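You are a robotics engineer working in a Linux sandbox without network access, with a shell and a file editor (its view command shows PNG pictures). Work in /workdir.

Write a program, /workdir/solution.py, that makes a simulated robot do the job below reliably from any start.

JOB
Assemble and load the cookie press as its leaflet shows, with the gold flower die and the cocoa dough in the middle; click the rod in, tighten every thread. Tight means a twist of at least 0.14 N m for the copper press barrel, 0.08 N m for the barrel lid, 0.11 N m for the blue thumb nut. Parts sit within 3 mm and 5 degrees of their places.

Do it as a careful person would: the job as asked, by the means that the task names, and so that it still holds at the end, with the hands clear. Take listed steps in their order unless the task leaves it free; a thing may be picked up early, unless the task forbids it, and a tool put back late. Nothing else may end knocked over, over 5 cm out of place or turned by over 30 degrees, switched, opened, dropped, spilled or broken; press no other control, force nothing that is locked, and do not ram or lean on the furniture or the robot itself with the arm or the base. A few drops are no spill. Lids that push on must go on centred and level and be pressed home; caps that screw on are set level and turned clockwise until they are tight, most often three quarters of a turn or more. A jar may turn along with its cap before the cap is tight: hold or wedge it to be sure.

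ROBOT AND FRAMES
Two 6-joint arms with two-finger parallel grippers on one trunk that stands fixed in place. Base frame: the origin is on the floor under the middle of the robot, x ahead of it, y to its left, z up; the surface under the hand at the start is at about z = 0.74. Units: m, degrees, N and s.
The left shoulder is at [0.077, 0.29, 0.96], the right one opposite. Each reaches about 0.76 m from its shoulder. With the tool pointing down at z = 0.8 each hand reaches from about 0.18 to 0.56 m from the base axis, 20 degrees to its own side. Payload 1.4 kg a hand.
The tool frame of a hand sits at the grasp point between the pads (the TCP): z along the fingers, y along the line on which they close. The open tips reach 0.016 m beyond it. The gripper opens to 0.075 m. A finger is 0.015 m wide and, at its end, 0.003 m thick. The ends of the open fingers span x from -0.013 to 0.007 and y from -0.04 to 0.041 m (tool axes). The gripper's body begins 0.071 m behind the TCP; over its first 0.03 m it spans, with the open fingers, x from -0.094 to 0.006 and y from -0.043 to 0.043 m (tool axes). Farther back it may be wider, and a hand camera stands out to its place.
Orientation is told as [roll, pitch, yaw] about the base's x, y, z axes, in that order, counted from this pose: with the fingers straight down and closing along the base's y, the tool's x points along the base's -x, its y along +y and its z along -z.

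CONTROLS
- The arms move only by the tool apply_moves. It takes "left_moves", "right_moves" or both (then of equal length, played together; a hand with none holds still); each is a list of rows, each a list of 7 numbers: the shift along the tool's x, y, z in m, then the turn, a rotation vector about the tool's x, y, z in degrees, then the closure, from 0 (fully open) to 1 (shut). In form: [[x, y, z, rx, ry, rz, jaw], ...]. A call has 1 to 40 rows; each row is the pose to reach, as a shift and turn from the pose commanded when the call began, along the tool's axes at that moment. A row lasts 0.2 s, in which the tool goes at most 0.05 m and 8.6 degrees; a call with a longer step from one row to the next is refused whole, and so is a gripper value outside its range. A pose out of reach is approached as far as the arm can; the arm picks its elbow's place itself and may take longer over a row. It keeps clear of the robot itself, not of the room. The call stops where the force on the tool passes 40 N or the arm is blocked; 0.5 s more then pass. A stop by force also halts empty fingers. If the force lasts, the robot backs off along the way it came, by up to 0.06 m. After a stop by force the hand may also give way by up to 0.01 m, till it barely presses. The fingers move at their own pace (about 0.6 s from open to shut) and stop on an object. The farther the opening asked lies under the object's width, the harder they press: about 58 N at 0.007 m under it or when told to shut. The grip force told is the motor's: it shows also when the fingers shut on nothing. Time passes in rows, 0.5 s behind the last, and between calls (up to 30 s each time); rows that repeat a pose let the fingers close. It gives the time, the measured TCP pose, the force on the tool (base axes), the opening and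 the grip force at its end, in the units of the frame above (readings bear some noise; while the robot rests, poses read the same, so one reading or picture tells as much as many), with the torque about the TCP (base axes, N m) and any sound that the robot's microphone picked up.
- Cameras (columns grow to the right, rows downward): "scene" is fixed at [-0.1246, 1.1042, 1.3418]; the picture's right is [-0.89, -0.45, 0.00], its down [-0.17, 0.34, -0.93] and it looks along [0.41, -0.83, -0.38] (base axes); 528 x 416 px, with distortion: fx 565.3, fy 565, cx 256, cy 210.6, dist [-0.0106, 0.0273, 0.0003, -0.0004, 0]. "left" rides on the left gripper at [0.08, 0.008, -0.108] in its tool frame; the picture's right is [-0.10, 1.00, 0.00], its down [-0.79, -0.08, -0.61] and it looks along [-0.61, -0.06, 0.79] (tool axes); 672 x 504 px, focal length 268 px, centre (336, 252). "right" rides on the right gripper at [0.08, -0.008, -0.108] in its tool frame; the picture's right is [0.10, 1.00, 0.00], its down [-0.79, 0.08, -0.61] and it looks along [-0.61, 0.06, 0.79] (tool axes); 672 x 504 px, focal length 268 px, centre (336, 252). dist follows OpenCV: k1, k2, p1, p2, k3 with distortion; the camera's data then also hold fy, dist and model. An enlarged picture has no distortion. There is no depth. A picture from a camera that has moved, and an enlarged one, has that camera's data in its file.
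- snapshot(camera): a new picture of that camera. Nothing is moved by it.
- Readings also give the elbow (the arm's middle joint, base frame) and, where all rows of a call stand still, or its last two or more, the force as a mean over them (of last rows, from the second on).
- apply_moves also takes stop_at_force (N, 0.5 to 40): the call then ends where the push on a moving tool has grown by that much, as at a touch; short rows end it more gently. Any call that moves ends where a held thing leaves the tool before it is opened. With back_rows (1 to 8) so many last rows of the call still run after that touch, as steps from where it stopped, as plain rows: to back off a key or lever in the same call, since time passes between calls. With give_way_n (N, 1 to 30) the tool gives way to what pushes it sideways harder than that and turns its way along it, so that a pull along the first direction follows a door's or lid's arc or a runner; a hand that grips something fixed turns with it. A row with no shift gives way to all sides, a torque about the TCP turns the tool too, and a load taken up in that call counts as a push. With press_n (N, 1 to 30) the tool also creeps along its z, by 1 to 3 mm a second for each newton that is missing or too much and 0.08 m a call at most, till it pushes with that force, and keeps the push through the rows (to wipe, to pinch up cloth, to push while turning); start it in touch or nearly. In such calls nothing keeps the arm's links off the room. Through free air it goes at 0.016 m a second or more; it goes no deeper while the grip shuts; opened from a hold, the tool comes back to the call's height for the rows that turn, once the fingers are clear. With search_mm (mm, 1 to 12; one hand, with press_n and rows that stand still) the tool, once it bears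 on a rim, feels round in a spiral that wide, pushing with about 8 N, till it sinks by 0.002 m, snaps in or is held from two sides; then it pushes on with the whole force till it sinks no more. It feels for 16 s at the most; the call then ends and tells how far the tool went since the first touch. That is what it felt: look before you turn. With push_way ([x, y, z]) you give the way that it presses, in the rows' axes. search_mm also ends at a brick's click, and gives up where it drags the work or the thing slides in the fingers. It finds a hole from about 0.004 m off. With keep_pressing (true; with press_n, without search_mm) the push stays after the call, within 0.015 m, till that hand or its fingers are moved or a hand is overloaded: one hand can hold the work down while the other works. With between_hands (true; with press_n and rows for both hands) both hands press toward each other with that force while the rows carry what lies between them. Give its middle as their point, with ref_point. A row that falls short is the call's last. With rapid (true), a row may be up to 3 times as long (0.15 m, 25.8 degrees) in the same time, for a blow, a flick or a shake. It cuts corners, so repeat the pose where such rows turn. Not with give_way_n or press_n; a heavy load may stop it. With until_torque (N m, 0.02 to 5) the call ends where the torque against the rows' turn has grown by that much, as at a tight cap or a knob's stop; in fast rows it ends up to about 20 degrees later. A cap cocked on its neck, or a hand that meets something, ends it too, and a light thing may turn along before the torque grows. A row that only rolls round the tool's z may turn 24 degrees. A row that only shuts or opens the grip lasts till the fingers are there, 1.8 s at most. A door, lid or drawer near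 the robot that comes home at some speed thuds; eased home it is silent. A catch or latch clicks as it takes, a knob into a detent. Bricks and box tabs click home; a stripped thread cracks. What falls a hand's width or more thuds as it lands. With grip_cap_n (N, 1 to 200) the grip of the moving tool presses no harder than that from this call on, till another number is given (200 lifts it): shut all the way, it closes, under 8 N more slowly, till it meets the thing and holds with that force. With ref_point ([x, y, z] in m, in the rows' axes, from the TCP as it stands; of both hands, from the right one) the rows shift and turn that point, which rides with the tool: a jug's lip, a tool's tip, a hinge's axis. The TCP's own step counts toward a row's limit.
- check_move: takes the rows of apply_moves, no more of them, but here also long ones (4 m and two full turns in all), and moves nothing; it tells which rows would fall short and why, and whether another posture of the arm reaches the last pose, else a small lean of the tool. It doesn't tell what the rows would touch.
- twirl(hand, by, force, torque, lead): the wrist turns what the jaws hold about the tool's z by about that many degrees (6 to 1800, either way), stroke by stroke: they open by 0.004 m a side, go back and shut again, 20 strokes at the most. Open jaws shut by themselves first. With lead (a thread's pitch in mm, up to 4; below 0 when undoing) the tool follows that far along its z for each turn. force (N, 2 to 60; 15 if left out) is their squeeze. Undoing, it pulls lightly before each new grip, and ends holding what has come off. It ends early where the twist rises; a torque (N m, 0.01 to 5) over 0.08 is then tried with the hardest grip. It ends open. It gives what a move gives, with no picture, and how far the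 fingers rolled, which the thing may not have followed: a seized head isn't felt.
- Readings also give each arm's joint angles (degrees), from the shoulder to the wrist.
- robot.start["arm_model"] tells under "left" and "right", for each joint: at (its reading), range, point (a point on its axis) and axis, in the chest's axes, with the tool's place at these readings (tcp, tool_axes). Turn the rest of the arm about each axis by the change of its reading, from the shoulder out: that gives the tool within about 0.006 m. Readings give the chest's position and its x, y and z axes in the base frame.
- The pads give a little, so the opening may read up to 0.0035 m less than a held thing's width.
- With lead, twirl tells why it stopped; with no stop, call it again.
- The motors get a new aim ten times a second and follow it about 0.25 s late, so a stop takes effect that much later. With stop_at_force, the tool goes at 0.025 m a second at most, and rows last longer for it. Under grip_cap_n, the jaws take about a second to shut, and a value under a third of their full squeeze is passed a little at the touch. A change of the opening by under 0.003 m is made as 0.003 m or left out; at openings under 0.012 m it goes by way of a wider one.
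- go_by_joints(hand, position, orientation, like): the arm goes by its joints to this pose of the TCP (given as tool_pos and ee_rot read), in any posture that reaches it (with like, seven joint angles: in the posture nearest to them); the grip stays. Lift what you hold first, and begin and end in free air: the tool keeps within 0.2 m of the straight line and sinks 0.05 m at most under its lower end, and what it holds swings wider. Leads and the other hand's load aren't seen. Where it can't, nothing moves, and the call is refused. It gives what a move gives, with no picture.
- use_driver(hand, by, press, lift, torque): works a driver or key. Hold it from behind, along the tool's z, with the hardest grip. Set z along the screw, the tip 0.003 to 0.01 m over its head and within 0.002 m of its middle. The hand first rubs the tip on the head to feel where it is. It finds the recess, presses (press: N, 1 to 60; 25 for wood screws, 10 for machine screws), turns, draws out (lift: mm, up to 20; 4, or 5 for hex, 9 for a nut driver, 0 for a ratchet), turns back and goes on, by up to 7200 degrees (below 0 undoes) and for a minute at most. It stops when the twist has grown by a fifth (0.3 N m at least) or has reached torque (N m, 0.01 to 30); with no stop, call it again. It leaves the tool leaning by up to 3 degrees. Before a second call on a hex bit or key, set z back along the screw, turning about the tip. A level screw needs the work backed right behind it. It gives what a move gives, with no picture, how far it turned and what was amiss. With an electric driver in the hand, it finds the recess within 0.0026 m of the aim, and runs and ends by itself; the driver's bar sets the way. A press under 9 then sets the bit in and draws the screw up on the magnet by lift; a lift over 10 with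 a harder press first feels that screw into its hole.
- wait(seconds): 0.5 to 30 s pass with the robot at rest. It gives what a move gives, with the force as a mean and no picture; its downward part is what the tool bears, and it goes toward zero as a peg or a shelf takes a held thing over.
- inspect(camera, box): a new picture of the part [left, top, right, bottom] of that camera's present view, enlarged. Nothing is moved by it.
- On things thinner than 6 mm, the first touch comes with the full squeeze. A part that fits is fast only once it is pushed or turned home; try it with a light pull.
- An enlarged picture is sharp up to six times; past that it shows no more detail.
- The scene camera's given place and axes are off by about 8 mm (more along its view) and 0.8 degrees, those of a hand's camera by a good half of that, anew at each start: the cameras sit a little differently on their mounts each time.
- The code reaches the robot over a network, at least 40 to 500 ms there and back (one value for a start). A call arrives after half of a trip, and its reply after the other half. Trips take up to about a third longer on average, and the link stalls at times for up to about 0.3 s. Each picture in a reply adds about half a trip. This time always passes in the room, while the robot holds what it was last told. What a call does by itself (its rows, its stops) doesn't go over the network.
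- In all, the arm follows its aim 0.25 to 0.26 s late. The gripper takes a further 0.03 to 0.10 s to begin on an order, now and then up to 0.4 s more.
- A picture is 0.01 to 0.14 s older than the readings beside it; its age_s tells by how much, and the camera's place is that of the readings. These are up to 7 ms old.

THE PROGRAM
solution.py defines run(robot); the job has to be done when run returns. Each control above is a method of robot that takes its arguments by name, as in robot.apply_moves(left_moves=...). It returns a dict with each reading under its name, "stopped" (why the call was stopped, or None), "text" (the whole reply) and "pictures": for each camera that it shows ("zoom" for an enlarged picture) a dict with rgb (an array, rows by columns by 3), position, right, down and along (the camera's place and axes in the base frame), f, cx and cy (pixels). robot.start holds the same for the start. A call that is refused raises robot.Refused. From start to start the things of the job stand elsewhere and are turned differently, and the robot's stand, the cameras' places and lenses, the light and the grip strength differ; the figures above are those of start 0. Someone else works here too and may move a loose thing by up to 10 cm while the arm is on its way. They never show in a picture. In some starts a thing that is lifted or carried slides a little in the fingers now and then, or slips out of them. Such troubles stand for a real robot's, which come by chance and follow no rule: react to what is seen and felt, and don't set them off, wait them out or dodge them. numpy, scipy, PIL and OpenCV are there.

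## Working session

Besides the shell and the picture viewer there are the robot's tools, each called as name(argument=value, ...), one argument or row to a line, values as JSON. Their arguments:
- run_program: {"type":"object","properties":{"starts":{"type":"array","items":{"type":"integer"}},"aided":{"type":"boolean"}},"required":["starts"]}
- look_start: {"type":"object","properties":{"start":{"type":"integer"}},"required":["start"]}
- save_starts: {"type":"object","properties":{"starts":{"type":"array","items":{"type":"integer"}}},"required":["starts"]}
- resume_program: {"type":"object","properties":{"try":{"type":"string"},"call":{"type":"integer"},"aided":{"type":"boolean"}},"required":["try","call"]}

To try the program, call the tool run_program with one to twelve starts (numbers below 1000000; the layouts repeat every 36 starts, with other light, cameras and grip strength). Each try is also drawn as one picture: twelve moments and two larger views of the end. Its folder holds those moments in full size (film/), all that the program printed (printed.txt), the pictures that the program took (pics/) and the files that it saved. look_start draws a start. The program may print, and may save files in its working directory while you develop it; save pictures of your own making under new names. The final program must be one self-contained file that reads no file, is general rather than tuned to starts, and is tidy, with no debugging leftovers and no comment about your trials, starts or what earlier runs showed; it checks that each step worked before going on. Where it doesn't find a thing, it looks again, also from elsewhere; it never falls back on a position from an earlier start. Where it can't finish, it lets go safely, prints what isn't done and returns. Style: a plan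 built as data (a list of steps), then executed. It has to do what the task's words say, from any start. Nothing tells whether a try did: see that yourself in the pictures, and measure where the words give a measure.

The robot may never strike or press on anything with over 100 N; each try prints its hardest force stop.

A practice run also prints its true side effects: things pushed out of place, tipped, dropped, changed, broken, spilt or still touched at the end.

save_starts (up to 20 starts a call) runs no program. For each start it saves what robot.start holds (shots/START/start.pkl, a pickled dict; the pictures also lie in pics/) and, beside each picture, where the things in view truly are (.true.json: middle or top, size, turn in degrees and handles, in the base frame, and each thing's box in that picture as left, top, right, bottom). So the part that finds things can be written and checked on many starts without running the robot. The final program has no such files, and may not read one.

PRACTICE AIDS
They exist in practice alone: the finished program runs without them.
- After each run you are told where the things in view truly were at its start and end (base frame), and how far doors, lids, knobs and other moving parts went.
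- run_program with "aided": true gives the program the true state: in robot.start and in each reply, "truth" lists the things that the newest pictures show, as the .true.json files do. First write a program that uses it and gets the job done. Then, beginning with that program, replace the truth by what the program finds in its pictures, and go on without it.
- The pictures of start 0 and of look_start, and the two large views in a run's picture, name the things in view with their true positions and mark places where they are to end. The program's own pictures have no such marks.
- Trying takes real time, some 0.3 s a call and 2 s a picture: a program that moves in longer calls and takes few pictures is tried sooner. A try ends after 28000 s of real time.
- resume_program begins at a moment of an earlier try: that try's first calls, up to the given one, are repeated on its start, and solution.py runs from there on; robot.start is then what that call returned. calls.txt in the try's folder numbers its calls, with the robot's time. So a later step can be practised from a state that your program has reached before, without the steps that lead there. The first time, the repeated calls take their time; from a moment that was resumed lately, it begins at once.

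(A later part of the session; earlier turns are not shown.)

```bash
cd /workdir && cat mk.py && wc -l src/*.py && cat src/geom.py src/shapes.py src/parts.py
```

```text
import sys,base64,zlib
# mk.py exp/file.py [state.pkl]
src=''.join(open(f'/workdir/src/{m}.py').read() for m in open('/workdir/src/ORDER').read().split())
if len(sys.argv)>1:
    src+=open('/workdir/exp/dev.py').read()
    src+='STATE = %r\n'%(base64.b64encode(zlib.compress(open(sys.argv[2],'rb').read())) if len(sys.argv)>2 else None)
    src+=open(sys.argv[1]).read()
compile(src,'solution.py','exec')
open('/workdir/solution.py','w').write(src)
  271 src/arm.py
  263 src/edges.py
  137 src/eyes.py
  164 src/geom.py
  128 src/hands.py
   27 src/parts.py
   32 src/shapes.py
   98 src/sight.py
  182 src/world.py
 1302 total
import copy
import math

import cv2
import numpy as np
from scipy import ndimage, optimize, spatial
from scipy.spatial.transform import Rotation

UP = np.array([0.0, 0.0, 1.0])
FINGERS_DOWN = np.diag([-1.0, 1.0, -1.0])


def unit(v):
    v = np.asarray(v, float)
    return v / np.linalg.norm(v, axis=-1, keepdims=True)


def rot(vector):
    return cv2.Rodrigues(np.asarray(vector, float))[0]


def rotvec(matrix):
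    return Rotation.from_matrix(matrix).as_rotvec()


def pose(position=(0, 0, 0), axes=np.eye(3)):
    T = np.eye(4)
    T[:3, :3], T[:3, 3] = axes, position
    return T


def inv(T):
    return pose(-T[:3, :3].T @ T[:3, 3], T[:3, :3].T)


def apply(T, points):
    return np.asarray(points, float) @ T[:3, :3].T + T[:3, 3]


def shifted(T, shift):
    return pose(T[:3, 3] + shift, T[:3, :3])


def turned(T, vector, about):
    R = rot(vector)
    return pose(about + R @ (T[:3, 3] - about), R @ T[:3, :3])


def spun(T, degrees):
    """The pose turned about the upright through its origin by each of the angles."""
    return np.array([turned(T, UP * math.radians(angle), T[:3, 3]) for angle in degrees])


def swing(a, b):
    """Rotation vector that takes direction a to direction b."""
    c = np.cross(a, b)
    s = np.linalg.norm(c)
    return c / s * math.atan2(s, np.dot(a, b)) if s > 1e-9 else np.zeros(3)


def between(A, B, share):
    turn = rotvec(A[:3, :3].T @ B[:3, :3])
    return pose(A[:3, 3] + share * (B[:3, 3] - A[:3, 3]), A[:3, :3] @ rot(share * turn))


def gap(A, B):
    """Distance in m and angle in degrees between two poses."""
    return np.linalg.norm(A[:3, 3] - B[:3, 3]), math.degrees(np.linalg.norm(rotvec(A[:3, :3].T @ B[:3, :3])))


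def wrap(angle, period=2 * math.pi):
    return (angle + period / 2) % period - period / 2


def heading(degrees):
    return np.array([math.cos(math.radians(degrees)), math.sin(math.radians(degrees)), 0.0])


def hand_axes(yaw, pitch=0.0, roll=0.0):
    """Tool axes, fingers down, then rolled, pitched and yawed (degrees)."""
    return Rotation.from_euler("xyz", [roll, pitch, yaw], degrees=True).as_matrix() @ FINGERS_DOWN


def rpy(axes):
    return Rotation.from_matrix(axes @ FINGERS_DOWN).as_euler("xyz", degrees=True)


def turns_about(axis, angles):
    """Rotation matrices about one axis for an array of angles."""
    K = np.array([[0, -axis[2], axis[1]], [axis[2], 0, -axis[0]], [-axis[1], axis[0], 0]])
    a = np.asarray(angles, float)[..., None, None]
    return np.eye(3) + np.sin(a) * K + (1 - np.cos(a)) * (K @ K)


def angle_about(axis, a, b):
    """Signed angle from a to b, seen along the axis."""
    along = (a @ axis) * (b @ axis)
    return np.arctan2(np.cross(a, b) @ axis, np.sum(a * b, -1) - along)


class Chain:
    """Kinematics of one arm, in the base frame and in radians."""

    def __init__(self, model, chest):
        used = [0, 1, 3, 4, 5, 6]
        self.q0 = np.radians(model["at"])[used]
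        self.low, self.high = np.radians(model["range"])[used].T
        self.points = apply(chest, model["point"])[used]
        self.axes = unit(np.array(model["axis"])[used] @ chest[:3, :3].T)
        u, _, v = np.linalg.svd(np.array(model["tool_axes"]).T)
        self.tool = chest @ pose(model["tcp"], u @ v)
        self.wrist = self.points[4] + self.axes[4] * (self.axes[4] @ (self.points[5] - self.points[4]))

    def moved(self, T):
        chain = copy.copy(self)
        chain.points, chain.axes = apply(T, self.points), self.axes @ T[:3, :3].T
        chain.tool, chain.wrist = T @ self.tool, apply(T, self.wrist)
        return chain

    def links(self, q):
        """The displacement of each link from where the model gives it: [..., 6, 4, 4]."""
        q = np.asarray(q, float)
        out, T = [], np.eye(4)
        for j in range(6):
            step = np.zeros(q.shape[:-1] + (4, 4))
            step[..., :3, :3] = turns_about(self.axes[j], q[..., j] - self.q0[j])
            step[..., :3, 3] = self.points[j] - step[..., :3, :3] @ self.points[j]
            step[..., 3, 3] = 1
            T = T @ step
            out.append(T)
        return np.stack(out, -3)

    def forward(self, q):
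        return self.links(q)[..., 5, :, :] @ self.tool

    def solve(self, T):
        """Elbow-up joint angles for tool poses, and the room (rad) left to the nearest limit."""
        D = np.asarray(T) @ inv(self.tool)
        a, p = self.axes, self.points
        wrist = D[..., :3, :3] @ self.wrist + D[..., :3, 3]
        d1 = angle_about(a[0], self.wrist - p[0], wrist - p[0])
        back = turns_about(a[0], -d1)
        R = back @ D[..., :3, :3]
        wrist = (back @ (wrist - p[0])[..., None])[..., 0] + p[0]
        roll_axis = R @ a[5]
        side = np.cross(a[4], a[5]) @ a[1]
        d5 = (np.arcsin(np.clip(roll_axis @ a[1], -1, 1)) - math.asin(a[5] @ a[1])) * np.sign(side)
        R5 = turns_about(a[4], d5)
        pitch = angle_about(a[1], R5 @ a[5], roll_axis)
        Rp = turns_about(a[1], pitch)
        d6 = angle_about(a[5], a[4], np.swapaxes(Rp @ R5, -1, -2) @ R @ a[4])
        reach = wrist - Rp @ (self.wrist - p[3]) - p[1]
        flat = np.eye(3) - np.outer(a[1], a[1])
        upper, fore = flat @ (p[2] - p[1]), flat @ (p[3] - p[2])
        lu, lf = np.linalg.norm(upper), np.linalg.norm(fore)
        cosine = (np.sum((reach @ flat) ** 2, -1) - lu ** 2 - lf ** 2) / (2 * lu * lf)
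        bend = angle_about(a[1], upper, fore)
        d3 = np.sign(bend) * np.arccos(np.clip(cosine, -1, 1)) - bend
        d2 = angle_about(a[1], upper + turns_about(a[1], d3) @ fore, reach)
        q = self.q0 + np.stack([d1, d2, d3, pitch - d2 - d3, d5, d6], -1)
        middle = (self.low + self.high) / 2
        q = middle + wrap(q - middle)
        room = np.minimum(q - self.low, self.high - q).min(-1)
        return q, np.where(np.abs(cosine) > 1, 1 - np.abs(cosine), room)


def rounded(length, width, radius):
    a = np.radians([0, 30, 60, 90])
    corner = np.array([length, width]) / 2 - radius + radius * np.stack([np.cos(a), np.sin(a)], 1)
    half = np.vstack([corner, corner[::-1] * [-1, 1]])
    return np.vstack([half, -half])


def rectangle(length, width):
    return np.array([(1, 1), (-1, 1), (-1, -1), (1, -1)]) * [length / 2, width / 2]


FOOT = Turned([(39, 0), (40, 0), (40, 3), (28.5, 15.6), (28.5, 32), (27.5, 33), (25.7, 33), (24.5, 31.5), (24.5, 17),
               (20, 17), (20, 13), (25, 13)], [1, 2, 5, 6, 9, 10], [2, 3])
DIE = Turned([(0, 0), (22.5, 0), (23.5, 1), (23.5, 6.8), (20.3, 6.8), (20.3, 1.9), (0, 1.9)], [2, 3, 4, 5], [2])
BARREL = Turned([(22, 0), (23.2, 0), (23.7, 0.9), (23.7, 9), (24, 9.2), (24, 97.5), (26.5, 100), (24, 101), (24, 111.3),
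                 (23.3, 112), (22, 112)], [0, 2, 6, 7, 9, 10], [4, 7])
DOUGH = Turned([(0, 0), (18, 0), (19.5, 1.6), (19.5, 25.2), (18.3, 28.6), (10, 29.7), (0, 30)], [], [2], soft=[1, 2, 3, 4])
PISTON = Turned([(0, 0), (19.5, 0), (20.5, 1.4), (20.5, 10), (19.5, 11), (9, 11), (9, 26), (6.35, 26), (5.3, 25), (5.3, 11),
                 (0, 11)], [2, 3, 4, 6, 7, 8], [2, 5])
SHAFT = Turned([(0, 0), (5, 0), (5, 71.9), (0, 71.9)], [1, 2], [1])
SQUARE = prism(rectangle(7.07, 7.07), 72, 82, uprights=True, floor=False)
STUD = Turned([(0, 82.1), (2.85, 82.1), (2.85, 84.5), (2.85, 92.5), (2, 94), (0, 94)], [4], [2, 3])
LID = Turned([(25, 0), (27, 0), (28.2, 1.5), (28.2, 12.8), (26.7, 15.4), (10.9, 15.4), (9.9, 22.3), (6.5, 22.3), (5.6, 21.3),
              (5.6, 12), (25, 12)], [4, 5, 6, 7, 8], [2], soft=[1, 2, 3])
HANDLE = prism(rounded(88, 20, 8), 0, 12, [rectangle(9, 9)])
NUT = Turned([(0, 0), (11.5, 0), (12.6, 1.5), (12.6, 12.7), (11.5, 14.7), (6, 16.8), (0, 17)], [], [2], soft=[1, 2, 3, 4, 5])
PLATE = Turned([(0, 0), (62, 0), (83, 8), (83, 11), (76, 11), (60, 3.7), (0, 3.7)], [3], [])
ROD_HOLDER = prism(rectangle(56, 56), 0, 32, uprights=True)
DIE_HOLDER = prism(rectangle(236, 60), 0, 12, uprights=True)
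SHELF = prism(rectangle(300, 920), 820, 895)


class Part:
    """How a part is taken: its width there, the height of the fingertips on it, the grip force, and its seat in the press."""

    def __init__(self, shapes, width, tip, force, seat, mouth, lean=40):
        self.shapes, self.force, self.lean = shapes, force, lean
        self.width, self.tip, self.seat, self.mouth = (value / 1000 for value in (width, tip, seat, mouth))
        self.opening = min(self.width + 0.016, 0.075)


PARTS = {
    "foot": Part([FOOT], 57, 19, 25, 0, 0),
    "die": Part([DIE], 47, 2.5, 20, 17, 33, lean=20),
    "barrel": Part([BARREL], 48, 103.5, FULL_GRIP, 23.8, 33),
    "honey": Part([DOUGH], 39, 16, None, 19, 136),
    "cocoa": Part([DOUGH], 39, 16, None, 49, 136),
    "piston": Part([PISTON], 18, 15, 25, 109, 136, lean=20),
    "rod": Part([SHAFT, SQUARE, STUD], 10, 45, FULL_GRIP, 120, 135),
    "lid": Part([LID], 56.4, 6, 30, 124, 214),
    "handle": Part([HANDLE], 20, 2.5, 30, 192, 214),
    "nut": Part([NUT], 25.4, 5, 25, 204, 214),
}
STANDS = {"plate": [PLATE], "rod holder": [ROD_HOLDER], "die holder": [DIE_HOLDER], "other die": [DIE], "shelf": [SHELF]}
SHAPES = {**STANDS, **{name: part.shapes for name, part in PARTS.items()}}
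BEDS = {"honey": {"plate": 0.0037}, "cocoa": {"plate": 0.0037}, "die": {"die holder": 0.02}, "die holder": {"die": 0, "other die": 0},
        "plate": {"honey": 0, "cocoa": 0}, "rod holder": {"rod": 0}}
```

```bash
cd /workdir && cat src/arm.py src/edges.py
```

```text
TABLE = 0.74
FINGER = np.array([(6.5, 0, 15.7), (-4.6, 0, 15.8), (-16.9, 0, 2.2), (-34.6, 0, -24.9), (6.45, 2.5, 15.25), (7.6, 6.6, -13.2),
                   (9.3, 20, -49.7), (6.1, 1.7, 15.8), (7, 0, -50), (-50, 0, -50), (-4.6, 2.5, 15.3), (-45, 18, -50)])
PALM = Block([(x, y, z) for x in (-94, 9) for y in (-50, 50) for z in (-62, -125)])
FINGER_BALLS = np.array([(5, 1.5, 14.5, 1.5), (-3, 1.5, 14.5, 1.5), (4.5, 2, 7, 2.5), (-9, 2, 7, 2), (4, 2.5, -2, 3),
                         (-17, 2, -2, 2.5), (4, 3.5, -15, 4), (-12, 3.5, -15, 4), (-27, 3, -15, 4), (1, 7, -32, 7),
                         (-22, 7, -32, 7), (-44, 5, -32, 6), (-3, 11, -52, 11), (-35, 11, -52, 11), (-62, 8, -48, 9),
                         (-92, 8, -58, 9)]) / 1000
HAND_BALLS = np.array([(x, y, -86, 15) for x in (-9, -44, -79) for y in (-28, 0, 28)]
                      + [(-44, 0, -122, 32), (-44, 0, -160, 34), (15, 0, -118, 14), (50, 0, -122, 14),
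                         (88, 0, -121, 26)]) / 1000
FRICTION = np.radians([0.2, 0.8, 0.5, 0.2, 0.22, 0.22])
SCATTER = np.radians([0.06, 0.17, 0.3, 0.13, 0.05, 0.1])
STIFFNESS = np.array([80, 80, 80, 10, 10, 10])
FULL_GRIP = 200


class Trouble(Exception):
    """A step did not go as it should."""


class Lines(Block):
    """Edges that hide nothing."""

    def hides(self, points, eye):
        return np.zeros(len(points), bool)


class Arm:
    """One arm with its camera. Joint angles q and poses are true ones: the readings plus the offsets found."""

    def __init__(self, robot, side):
        start = robot.start
        self.robot, self.side = robot, side
        self.sign = 1 if side == "left" else -1
        self.chain = self.told = Chain(start["arm_model"][side], pose(start["chest position"], np.array(start["chest axes"]).T))
        self.base = self.chain.points[0] * [1, 1, 0]
        self.offsets, self.errors = np.zeros(6), np.zeros(14)
        self.note(start)
        along, right = unit([-0.6095, -0.06 * self.sign, 0.7905]), unit([-0.098 * self.sign, 0.9952, 0])
        self.told_mount = camera_pose({"position": [0.0798, 0.008 * self.sign, -0.1077], "right": right,
                                       "down": np.cross(along, right), "along": along})
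        self.mount = self.seen_mount = self.told_mount
        self.aim, self.adrift = self.reading, False
        self.friction, self.sag, self.way = FRICTION.copy(), np.zeros(6), np.zeros(6)
        self.doubt = np.array([np.diag([0.004, 0.25 * friction]) ** 2 for friction in FRICTION])
        self.jaw, self.held = 0.0, None
        self.fingers = [Block(FINGER * [1, s, 1]) for s in (-1, 1)]

    def note(self, reply):
        told = {key[len(self.side) + 1:]: value for key, value in reply.items() if key.startswith(self.side + "_")}
        self.reading = self.told.solve(pose(told["tool_pos"], hand_axes(*told["ee_rot"][::-1])))[0]
        self.width, self.squeeze = told["width"], told["grasp_force"]
        self.force, self.torque = np.array(told.get("mean force", told["ft_force"])), np.array(told["torque"])
        self.stopped, self.text = reply["stopped"], reply["text"]

    @property
    def q(self):
        return self.reading + self.offsets

    @property
    def tool(self):
        return self.chain.forward(self.q)

    def hand_solids(self):
        tool = self.tool
        return [(finger, tool @ pose([0, s * self.width / 2, 0])) for finger, s in zip(self.fingers, (-1, 1))] + [(PALM, tool)]

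    def balls(self, q, width=None):
        """Centres [..., n, 3] and radii of balls that cover the hand, wrist and arm."""
        links = self.chain.links(q)
        tool = links[..., 5, :, :] @ self.chain.tool
        half = np.array([0, (self.width if width is None else width) / 2, 0, 0])
        hand = np.vstack([FINGER_BALLS + half, (FINGER_BALLS + half) * [1, -1, 1, 1], HAND_BALLS])
        centres = [np.einsum("...ij,nj->...ni", tool[..., :3, :3], hand[:, :3]) + tool[..., None, :3, 3]]
        p = self.chain.points
        on_links = [(1, p[1:2] + np.outer([0.5, 0.75, 1], p[2] - p[1])), (2, p[2:3] + np.outer([0.25, 0.5, 0.75, 1], p[3] - p[2])),
                    (3, np.array([p[4] + 0.02 * unit(p[4] - self.chain.wrist)]))]
        for link, points in on_links:
            T = links[..., link, :, :]
            centres.append(np.einsum("...ij,nj->...ni", T[..., :3, :3], points) + T[..., None, :3, 3])
        return np.concatenate(centres, -2), np.r_[hand[:, 3], np.full(8, 0.042)]

    def send(self, aims, **options):
        """Play commanded joint angles as rows."""
        tools = self.chain.forward(np.vstack([self.aim, aims]))
        counts = [int(max(np.divide(gap(a, b), (0.048, 8.4))) / (3 if options.get("rapid") else 1)) + 1 for a, b in zip(tools, tools[1:])]
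        aims = np.vstack([np.linspace(a, b, n + 1)[1:] for a, b, n in zip(np.vstack([self.aim, aims]), aims, counts)])
        for first in range(0, len(aims), 40):
            part = aims[first:first + 40]
            steps = inv(self.chain.forward(self.aim)) @ self.chain.forward(part)
            rows = np.c_[steps[:, :3, 3], np.degrees(rotvec(steps[:, :3, :3])), np.full(len(part), self.jaw)]
            self.note(self.robot.apply_moves(**{self.side + "_moves": rows.tolist()}, **options))
            self.aim = part[-1]
            if self.stopped or "press_n" in options or "give_way_n" in options:
                self.lose_aim()
                break

    def lose_aim(self):
        self.aim, self.adrift, self.way = self.reading + self.sag, True, np.zeros(6)
        self.doubt[:, 0, 0] += 1e-4

    def regain_aim(self):
        if self.adrift:
            T = self.told.forward(self.reading)
            self.note(self.robot.go_by_joints(hand=self.side, position=T[:3, 3].tolist(), orientation=rpy(T[:3, :3]).tolist()))
            self.aim, self.adrift, self.sag, self.way = self.told.solve(T)[0], False, np.zeros(6), np.zeros(6)

    def follow(self, path, speed, steady=False, learn=True, push=0.0, **options):
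        """Move along joint angles at a speed in m a row, leading each joint by its friction and by a downward push in N."""
        path = np.vstack([self.q, path])
        tools = self.chain.forward(path)
        shift = np.linalg.norm(np.diff(tools[:, :3, 3], axis=0), axis=1)
        turn = np.linalg.norm(rotvec(np.swapaxes(tools[:-1, :3, :3], 1, 2) @ tools[1:, :3, :3]), axis=1)
        turn = np.maximum(turn, np.abs(np.diff(path, axis=0)).max(1))
        rows = np.r_[0, np.cumsum(np.maximum(shift / speed, turn / min(0.4 if options.get("rapid") else 0.14 if steady else 0.1, 5 * speed)) + 1e-9)]
        count = int(rows[-1] * (1 if steady else 1.5)) + (1 if steady else 2)
        share = np.arange(count + 1) / count
        share = share if steady else share ** 2 * (3 - 2 * share)
        goals = np.stack([np.interp(share * rows[-1], rows, joint) for joint in path.T], 1)
        aims, mark, way = [], goals[0], np.zeros(6)
        for goal in goals[1:]:
            moves = np.abs(goal - mark) > 5e-4
            way, mark = np.where(moves, np.sign(goal - mark), way), np.where(moves, goal, mark)
            aims.append(goal - self.offsets + self.sag + self.friction * way + (self.bearing(goal, (0, 0, 0), push) if push else 0))
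        before, self.way = self.reading, way
        self.send(np.array(aims), **options)
        self.doubt[:, 0, 0] += 1e-4 * shift.sum() + 1e-7
        if learn and not (self.stopped or options or push):
            surprise = np.clip(self.aim - self.reading - self.sag - self.friction * way, -0.02, 0.02)
            stuck = np.abs(self.reading - before) < 5e-4
            surprise = np.where(stuck, np.abs(goals[-1] - goals[0]).clip(0, 0.003) * way, surprise)
            self.learn(surprise, np.abs(mark - goals[0]) > 5e-4, 0.002 + 0.06 * speed)

    def learn(self, surprise, moved, noise):
        """A Kalman step for each joint's sag and friction, from how far it ended off its expected place."""
        effect = np.stack([moved, self.way * moved], 1)
        spread = np.einsum("jab,jb->ja", self.doubt, effect)
        gain = spread / (np.sum(spread * effect, 1) + noise ** 2)[:, None]
        self.doubt -= gain[:, :, None] * spread[:, None]
        self.sag = self.sag + gain[:, 0] * surprise
        self.friction = np.clip(self.friction + gain[:, 1] * surprise, 0.3 * FRICTION, 2.5 * FRICTION)

    def line(self, goal, start=None):
        """Joint angles along the straight way to a pose."""
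        start = self.tool if start is None else start
        shift, turn = gap(start, goal)
        count = int(max(shift / 0.004, turn / 2)) + 1
        path, room = self.chain.solve(np.array([between(start, goal, (k + 1) / count) for k in range(count)]))
        if room[-1] < -0.02:
            raise Trouble(f"the {self.side} arm cannot reach there")
        return path

    def slide(self, goal, within=None, point=(0, 0, 0), speed=0.008):
        """Go straight to a pose; with within, correct until a point of the tool is that near."""
        if gap(self.tool, goal)[0] > 0.004 or gap(self.tool, goal)[1] > 1.5:
            self.follow(self.line(goal), speed)
            self.expect_free()
        for attempt in range(8 if within else 0):
            if np.linalg.norm(self.miss(goal, point)) < within * (1 + attempt / 6):
                break
            self.nudge(goal, point)

    def miss(self, goal, point, q=None):
        """How far a point of the tool is from where it should be, with the tool's turn counted as a length."""
        tool = self.chain.forward(self.q if q is None else q)
        return np.r_[apply(goal, point) - apply(tool, point), 0.04 * rotvec(goal[:3, :3] @ tool[:3, :3].T)]

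    def nudge(self, goal, point):
        """Correct a small miss with the joints that do it with the least scatter."""
        miss = self.miss(goal, point)
        J = np.array([(miss - self.miss(goal, point, self.q + 1e-4 * joint)) / 1e-4 for joint in np.eye(6)]).T
        choices = []
        for used in np.array(list(np.ndindex((2,) * 6))[1:]):
            step = np.linalg.lstsq(J * used, miss, rcond=1e-6)[0] * used
            choices.append((np.sum((J @ step - miss) ** 2) + np.sum((J * SCATTER * used) ** 2), step))
        self.follow([self.q + min(choices, key=lambda choice: choice[0])[1]], 0.01, steady=True)
        self.expect_free()

    def bearing(self, q, point, force):
        """How far each joint has to be aimed beyond its place for a point of the tool to push down with a force."""
        heights = apply(np.eye(4), [apply(T, point) for T in self.chain.forward(np.vstack([q, q + 1e-4 * np.eye(6)]))])[:, 2]
        return -force * (heights[1:] - heights[0]) / 1e-4 / STIFFNESS

    def expect_free(self):
        if self.stopped:
            raise Trouble(f"the {self.side} arm was stopped: {self.stopped}")

    def relax(self):
        """Aim each joint at where it is, so that it rests in the middle of its friction."""
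        if self.way.any():
            self.way = np.zeros(6)
            self.send(np.array([self.reading + self.sag]))

    def open_on_the_way(self, opening):
        self.jaw = float(np.clip(1 - opening / 0.0751, 0, 1))

    def set_jaw(self, opening, force=None):
        """Open to a width, or shut (opening 0) with a force."""
        self.relax()
        self.jaw = float(np.clip(1 - opening / 0.0751, 0, 1))
        self.doubt[:, 0, 0] += 1e-5
        self.send(np.array([self.aim] * 2), **({} if force is None else {"grip_cap_n": force}))

    def pinch(self, width):
        """Hold something brittle with a few newtons, closing on it a millimetre farther at each try.

        The jaws go by whole millimetres, and squeeze hard if they end short of what was asked: so ask a little less."""
        aim = width + 0.0001
        for _ in range(3):
            self.set_jaw(width + 0.006, FULL_GRIP)
            aim = self.width - math.floor((self.width - aim + 0.001) * 1000) / 1000
            self.jaw = 1 - (aim + 0.00035) / 0.0751
            self.send(np.array([self.aim]))
            if self.squeeze > 0.9:
                return
            aim -= 0.0005

    def picture(self, points=None):
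        """A new picture, enlarged round the points if any are given; T is the camera's pose."""
        box = None
        if points is not None:
            seen = apply(inv(self.tool @ self.mount), points)
            pixels = 267.6 * seen[:, :2] / np.maximum(seen[:, 2:], 0.02) + [336, 252]
            low, high = np.clip(pixels.min(0), 0, [672, 504]), np.clip(pixels.max(0), 0, [672, 504])
            size = np.array([4, 3]) * int(np.clip(np.max((high - low) / [4, 3]) + 1, 28, 168))
            corner = np.clip((low + high - size) / 2, 0, [672, 504] - size).astype(int)
            box = [*corner.tolist(), *(corner + size).tolist()] if size[0] < 600 else None
        if box:
            data = self.robot.inspect(camera=self.side, box=box)["pictures"]["zoom"]
        else:
            data = self.robot.snapshot(camera=self.side)["pictures"][self.side]
        return self.adopt(data)

    def adopt(self, data):
        self.reading = self.told.solve(camera_pose(data) @ inv(self.told_mount))[0]
        picture = Picture(data)
        picture.arm, picture.reading = self, self.reading
        self.place(picture)
        picture.hand = [(shape, inv(picture.T) @ T) for shape, T in self.hand_solids()]
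        return picture

    def place(self, picture):
        picture.T, picture.maps = self.chain.forward(picture.reading + self.offsets) @ self.mount, {}

    def corrected(self, errors):
        """Joint offsets, kinematics and camera mount for errors of the joints (6), the stand (5) and the camera's aim (3)."""
        foot = pose(self.told.points[0])
        stand = foot @ pose(errors[6:9], rot([*errors[9:11], 0])) @ inv(foot)
        return errors[:6], self.told.moved(stand), pose(axes=rot(errors[11:])) @ self.seen_mount

    def find_mount(self, picture):
        """Place the camera on the hand by the edges of the open fingers."""
        body = []
        for s in (-1, 1):
            v = FINGER * [1, s, 1] + [0, s * self.width * 500, 0]
            lines = [(0.9 * v[a] + 0.1 * v[b], 0.1 * v[a] + 0.9 * v[b]) for a, b in ((0, 1), (1, 2), (2, 3), (4, 5), (5, 6))]
            body.append((Lines(v, lines + [(v[7] - [0, 0.4, 0], v[7] + [0, 0.4, 0])]), np.eye(4)))
        guess = inv(self.told_mount)
        fit = locate(picture, body, guess, pose(axes=guess[:3, :3]), [0.005] * 3 + [0.008] * 3)
        if fit is None or fit.support < 0.5:
            return False
        self.mount = self.seen_mount = inv(fit.T)
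        return True


def camera_pose(data):
    u, _, v = np.linalg.svd(np.array([data["right"], data["down"], data["along"]]).T)
    return pose(data["position"], u @ v)


class Picture:
    """One picture with its pinhole data. Points are given in the camera's frame."""

    def __init__(self, data):
        self.rgb = np.asarray(data["rgb"])[..., :3]
        self.f, self.centre = data["f"], np.array([data["cx"], data["cy"]]) - 0.5
        self.size = np.array(self.rgb.shape[1::-1])
        self.zoom = self.f / 267.6
        self.smooth = cv2.GaussianBlur(self.rgb.astype(np.float32), (0, 0), 0.8)
        self.maps = {}
        gx, gy = (cv2.Sobel(self.smooth, cv2.CV_32F, dx, 1 - dx) / 8 for dx in (1, 0))
        xx, yy, xy = (np.einsum("ijk,ijk->ij", a, b) for a, b in ((gx, gx), (gy, gy), (gx, gy)))
        self.grain = max(math.sqrt(np.median(xx + yy)), 0.9)
        self.edge_ways = np.dstack([xx - yy, 2 * xy]) / (xx + yy + (3 * self.grain + 1.5) ** 2)[..., None]

    def project(self, points):
        return self.f * points[..., :2] / np.maximum(points[..., 2:], 1e-3) + self.centre

    def rays(self, pixels):
        flat = (np.asarray(pixels, float) - self.centre) / self.f
        return np.concatenate([flat, np.ones(flat.shape[:-1] + (1,))], -1)

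    def shows(self, pixels, margin=3):
        return np.all((pixels >= margin) & (pixels < self.size - margin - 1), -1)

    def hides(self, pixels):
        """Which pixels show the camera's own hand."""
        mask = np.zeros(self.rgb.shape[:2], np.uint8)
        for shape, T in self.hand:
            cv2.fillConvexPoly(mask, cv2.convexHull(np.int32(self.project(apply(T, shape.corners)))), 1)
        return self.sample(cv2.dilate(mask, np.ones((9, 9), np.uint8)), pixels) > 0

    def sample(self, image, pixels):
        pixels = pixels.astype(np.float32)
        return cv2.remap(image, pixels[..., 0], pixels[..., 1], cv2.INTER_LINEAR, borderMode=cv2.BORDER_REPLICATE)

    def contrast(self, pixels, normals, reach):
        """Strength of the colour change along each normal, in half-pixel steps out to +-reach."""
        steps = np.arange(-2 * reach - 2, 2 * reach + 3) / 2
        colour = self.sample(self.smooth, pixels[:, None] + steps[None, :, None] * normals[:, None])
        return steps[2:-2], np.linalg.norm(colour[:, 4:] - colour[:, :-4], axis=-1) / 2


class Turned:
    """A solid of revolution about z. The section runs anticlockwise in (r, z), in mm.

    rings and walls name the corners and the sides of the section that show as edges; soft rings show in outline only."""

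    def __init__(self, section, rings, walls, soft=()):
        self.section = np.array(section, float) / 1000
        self.rings, self.walls, self.soft = list(rings) + list(soft), walls, soft
        self.radius, self.height = self.section.max(0)
        hull = spatial.ConvexHull(np.vstack([self.section, self.section * [-1, 1]]))
        self.faces = hull.equations[hull.equations[:, 0] > -1e-9]
        self.corners = np.array([(r * math.cos(a), r * math.sin(a), z) for r, z in hull.points[hull.vertices] if r > 0
                                 for a in np.arange(10) * math.pi / 5])

    def distance(self, points):
        flat = np.stack([np.hypot(points[..., 0], points[..., 1]), points[..., 2]], -1)
        return (flat @ self.faces[:, :2].T + self.faces[:, 2]).max(-1)

    def outline(self, eye, spacing):
        points, tangents, groups = [], [], []
        for i in self.rings:
            r, z = self.section[i]
            count = max(16, int(2 * math.pi * r / spacing))
            a = np.arange(count) * 2 * math.pi / count
            if i in self.soft:
                out = eye[0] * np.cos(a) + eye[1] * np.sin(a) - r
                facing = [dz * out - dr * (eye[2] - z) for dr, dz in np.diff(self.section[i - 1:i + 2], axis=0)]
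                a = a[facing[0] * facing[1] < 0]
            points.append(np.stack([r * np.cos(a), r * np.sin(a), np.full(len(a), z)], 1))
            tangents.append(np.stack([-np.sin(a), np.cos(a), np.zeros(len(a))], 1))
            groups.append(np.full(len(a), i))
        for i in self.walls:
            (r0, z0), (r1, z1) = self.section[i], self.section[i + 1]
            cosine = (r0 + (r1 - r0) / (z1 - z0) * (eye[2] - z0)) / max(np.hypot(eye[0], eye[1]), 1e-6)
            if abs(cosine) < 1:
                count = max(2, int(math.hypot(r1 - r0, z1 - z0) / spacing))
                for a in math.atan2(eye[1], eye[0]) + np.array([1, -1]) * math.acos(cosine):
                    p0, p1 = (np.array([r * math.cos(a), r * math.sin(a), z]) for r, z in ((r0, z0), (r1, z1)))
                    points.append(p0 + (np.arange(count)[:, None] + 0.5) / count * (p1 - p0))
                    tangents.append(np.tile(unit(p1 - p0), (count, 1)))
                    groups.append(np.full(count, 100 + i))
        return np.concatenate(points), np.concatenate(tangents), np.concatenate(groups)

    def hides(self, points, eye):
        """Which points the solid hides from the eye."""
        way = unit(eye - points)
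        far = np.linalg.norm(eye - points, axis=1)
        a0 = np.sum(way[:, :2] ** 2, 1)
        b0 = np.sum(way[:, :2] * points[:, :2], 1)
        c0 = np.sum(points[:, :2] ** 2, 1)
        hidden = np.zeros(len(points), bool)
        with np.errstate(all="ignore"):
            for (r0, z0), (r1, z1) in zip(self.section, np.roll(self.section, -1, 0)):
                if abs(z1 - z0) < 1e-6:
                    t = (z0 - points[:, 2]) / way[:, 2]
                    r = np.sqrt(a0 * t * t + 2 * b0 * t + c0)
                    hidden |= (t > 6e-4) & (t < far) & (r > min(r0, r1)) & (r < max(r0, r1))
                    continue
                slope = (r1 - r0) / (z1 - z0)
                r, dr = r0 + slope * (points[:, 2] - z0), slope * way[:, 2]
                a, b, c = a0 - dr * dr, b0 - r * dr, c0 - r * r
                root = np.sqrt(b * b - a * c)
                for t in ((-b - root) / a, (-b + root) / a):
                    z = points[:, 2] + t * way[:, 2]
                    hidden |= (t > 6e-4) & (t < far) & (z > min(z0, z1)) & (z < max(z0, z1))
        return hidden


class Block:
    """The convex hull of some corners, with the straight lines on it that show as edges, in mm."""

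    def __init__(self, corners, lines=()):
        self.corners = np.array(corners, float) / 1000
        self.faces = np.unique(spatial.ConvexHull(self.corners).equations.round(9), axis=0)
        self.lines = np.array(lines, float).reshape(-1, 2, 3) / 1000
        self.radius = np.linalg.norm(self.corners[:, :2], axis=1).max()
        self.height = self.corners[:, 2].max()

    def distance(self, points):
        return (points @ self.faces[:, :3].T + self.faces[:, 3]).max(-1)

    def outline(self, eye, spacing):
        points, tangents = [np.zeros((0, 3))], [np.zeros((0, 3))]
        for a, b in self.lines:
            count = max(1, int(np.linalg.norm(b - a) / spacing))
            points.append(a + (np.arange(count)[:, None] + 0.5) / count * (b - a))
            tangents.append(np.tile(unit(b - a), (count, 1)))
        points = np.concatenate(points)
        return points, np.concatenate(tangents), np.zeros(len(points), int)

    def hides(self, points, eye):
        with np.errstate(all="ignore"):
            rate = unit(eye - points) @ self.faces[:, :3].T
            t = -(points @ self.faces[:, :3].T + self.faces[:, 3]) / rate
        enter = np.where(rate < 0, t, 0).max(1)
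        leave = np.where(rate > 0, t, np.inf).min(1)
        return (leave > np.maximum(enter, 0) + 6e-4) & (enter < np.linalg.norm(eye - points, axis=1))


def prism(plan, bottom, top, marks=(), uprights=False, floor=True):
    """An upright block over a convex plan; marks are further outlines on its top."""
    loops = [np.c_[loop, np.full(len(loop), z)] for loop, z in [(plan, bottom), (plan, top)] + [(m, top) for m in marks]]
    lines = [pair for loop in loops[0 if floor else 1:] for pair in zip(loop, np.roll(loop, -1, 0))]
    return Block(np.vstack(loops[:2]), lines + (list(zip(loops[0], loops[1])) if uprights else []))


def visible_edges(picture, solids, covers=(), spacing=5.0):
    """Edge points of (shape, pose) pairs that the picture shows: (owner, point, tangent, group)."""
    found = []
    for k, (shape, T) in enumerate(solids):
        points, tangents, groups = shape.outline(inv(T)[:3, 3], spacing * max(T[2, 3], 0.03) / picture.f)
        seen = apply(T, points)
        keep = np.flatnonzero(picture.shows(picture.project(seen)) & (seen[:, 2] > 0.02))
        for other, place in list(solids) + list(covers):
            back = inv(place)
            keep = keep[~other.hides(apply(back, seen[keep]), back[:3, 3])]
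        found.append((np.full(len(keep), k), points[keep], tangents[keep], groups[keep]))
    return [np.concatenate(column) for column in zip(*found)]


def edge_pixels(picture, poses, owner, points, tangents):
    """Where edge points fall in the picture, and their normals there."""
    T = np.asarray(poses)[owner]
    seen = np.einsum("nij,nj->ni", T[:, :3, :3], points) + T[:, :3, 3]
    pixels = picture.project(seen)
    along = picture.project(seen + 1e-4 * np.einsum("nij,nj->ni", T[:, :3, :3], tangents)) - pixels
    return pixels, unit(np.stack([along[:, 1], -along[:, 0] + 1e-12], 1))


def nearest_edges(picture, pixels, normals, reach):
    """Offset of the likeliest edge along each normal, and how sure it is (0 to 1)."""
    steps, strength = picture.contrast(pixels, normals, reach + 1)
    left, middle, right = strength[:, :-2], strength[:, 1:-1], strength[:, 2:]
    peak = (middle >= left) & (middle > right)
    merit = np.where(peak, middle / (middle + 12) * np.exp(-0.5 * (steps[1:-1] / (0.7 * reach)) ** 2), 0)
    best = merit.argmax(1)
    rows = np.arange(len(best))
    l, m, r = left[rows, best], middle[rows, best], right[rows, best]
    offset = steps[1:-1][best] + 0.25 * (l - r) / np.minimum(l - 2 * m + r, -1e-6)
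    sure = np.clip((m - 1.6 * picture.grain) / (2 * picture.grain + 3), 0, 1) * (merit[rows, best] > 0)
    offset = np.where(sure > 0, offset, 0)
    return offset, sure * picture.shows(pixels + offset[:, None] * normals)


class Fit:
    """A pose found in a picture. support is the share of the expected edges that are there."""

    def __init__(self, T, support, seen, doubt):
        self.T, self.support, self.seen, self.doubt = T, support, seen, doubt
        self.merit = support - 0.006 * doubt


def likely_shifts(picture, solids, covers, frame, spread, count):
    """Shifts (in the frame's axes) at which the outline of the solids matches the picture best."""
    poses = [T for _, T in solids]
    owner, points, tangents, _ = visible_edges(picture, solids, covers, 3.0)
    if len(owner) < 12:
        return []
    few = np.linspace(0, len(owner) - 1, min(len(owner), 140)).astype(int)
    owner, points, tangents = owner[few], points[few], tangents[few]
    pixels, normals = edge_pixels(picture, poses, owner, points, tangents)
    ways = np.stack([normals[:, 0] ** 2 - normals[:, 1] ** 2, 2 * normals[:, 0] * normals[:, 1]], 1)
    seen = np.einsum("nij,nj->ni", np.array(poses)[owner, :3, :3], points) + np.array(poses)[owner, :3, 3]
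    motion = np.stack([picture.project(seen + 1e-4 * axis * s) - pixels for axis, s in zip(frame[:3, :3].T, spread)], -1) / 1e-4
    rates, axes = np.linalg.eigh(np.einsum("nik,nil->kl", motion, motion) / len(motion))
    rates = np.sqrt(np.maximum(rates, 1e-9))
    step = max(1.5, 3 * rates.max() / 16)
    grid = [np.linspace(-3, 3, 2 * n + 1) if n else np.zeros(1) for n in np.rint(3 * rates / step).astype(int)]
    tries = np.stack(np.meshgrid(*grid, indexing="ij"), -1).reshape(-1, 3)
    tries = tries[np.sum(tries ** 2, 1) <= 9.5]
    shifts = tries @ axes.T * spread
    field = cv2.GaussianBlur(picture.edge_ways, (0, 0), 0.55 * step) * max(1.0, step / 3)
    at = picture.project(seen + (shifts @ frame[:3, :3].T)[:, None])
    score = np.einsum("tnk,nk->t", picture.sample(field, at), ways) / len(ways) - 0.005 * np.sum(tries ** 2, 1)
    best = []
    while len(best) < count and score.max() > -1:
        k = score.argmax()
        best.append((shifts[k], step))
        score[np.linalg.norm((tries - tries[k]) * rates, axis=1) < 2.5 * step] = -2
    return best


def locate(picture, body, guess, frame, spread, covers=(), count=3):
    """Fit a rigid body, a list of (shape, pose), to the picture's edges.

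    guess is its likely pose; spread gives how far it may be off along and about the axes of frame."""
    spread = np.asarray(spread, float)

    def placed(x):
        T = frame @ pose(x[:3], rot(x[3:])) @ inv(frame) @ guess
        return T, [(shape, T @ at) for shape, at in body]

    fits = []
    for shift, step in likely_shifts(picture, placed(np.zeros(6))[1], covers, frame, spread[:3], count):
        x = np.r_[shift, np.zeros(3)]
        reaches = [int(r) for r in np.rint(np.geomspace(max(2 * step, 2 + picture.zoom), 2, 7))] + [2, 2]
        for k, reach in enumerate(reaches):
            T, solids = placed(x)
            poses = [at for _, at in solids]
            if k in (0, 4):
                owner, points, tangents, _ = visible_edges(picture, solids, covers, 3.0)
            if len(owner) < 12:
                break
            pixels, normals = edge_pixels(picture, poses, owner, points, tangents)
            offset, sure = nearest_edges(picture, pixels, normals, reach)
            weight = sure / (1 + (offset / (0.3 * reach)) ** 2)
            seen = np.einsum("nij,nj->ni", np.array(poses)[owner, :3, :3], points) + np.array(poses)[owner, :3, 3]
            pull = np.c_[normals, -np.sum(normals * seen[:, :2], 1) / seen[:, 2]] * picture.f / seen[:, 2:]
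            J = np.hstack([pull @ frame[:3, :3], np.cross(seen - apply(frame, x[:3]), pull) @ frame[:3, :3]])
            noise = (0.2 * reach) ** 2 + (6e-5 * picture.f / seen[:, 2].mean()) ** 2
            weight = weight / noise * min(0.5, 60 / len(weight))
            H = J.T @ (weight[:, None] * J) + np.diag(spread ** -2)
            x = x + np.linalg.solve(H, J.T @ (weight * offset) - x / spread ** 2)
        else:
            near = math.hypot(0.85, 1.8e-4 * picture.f / seen[:, 2].mean())
            support = np.mean(sure * np.exp(-0.5 * (offset / near) ** 2))
            fits.append(Fit(placed(x)[0], support, 3.0 * len(owner) * seen[:, 2].mean() / picture.f, np.sum((x / spread) ** 2)))
    return max(fits, key=lambda fit: fit.merit, default=None)
```

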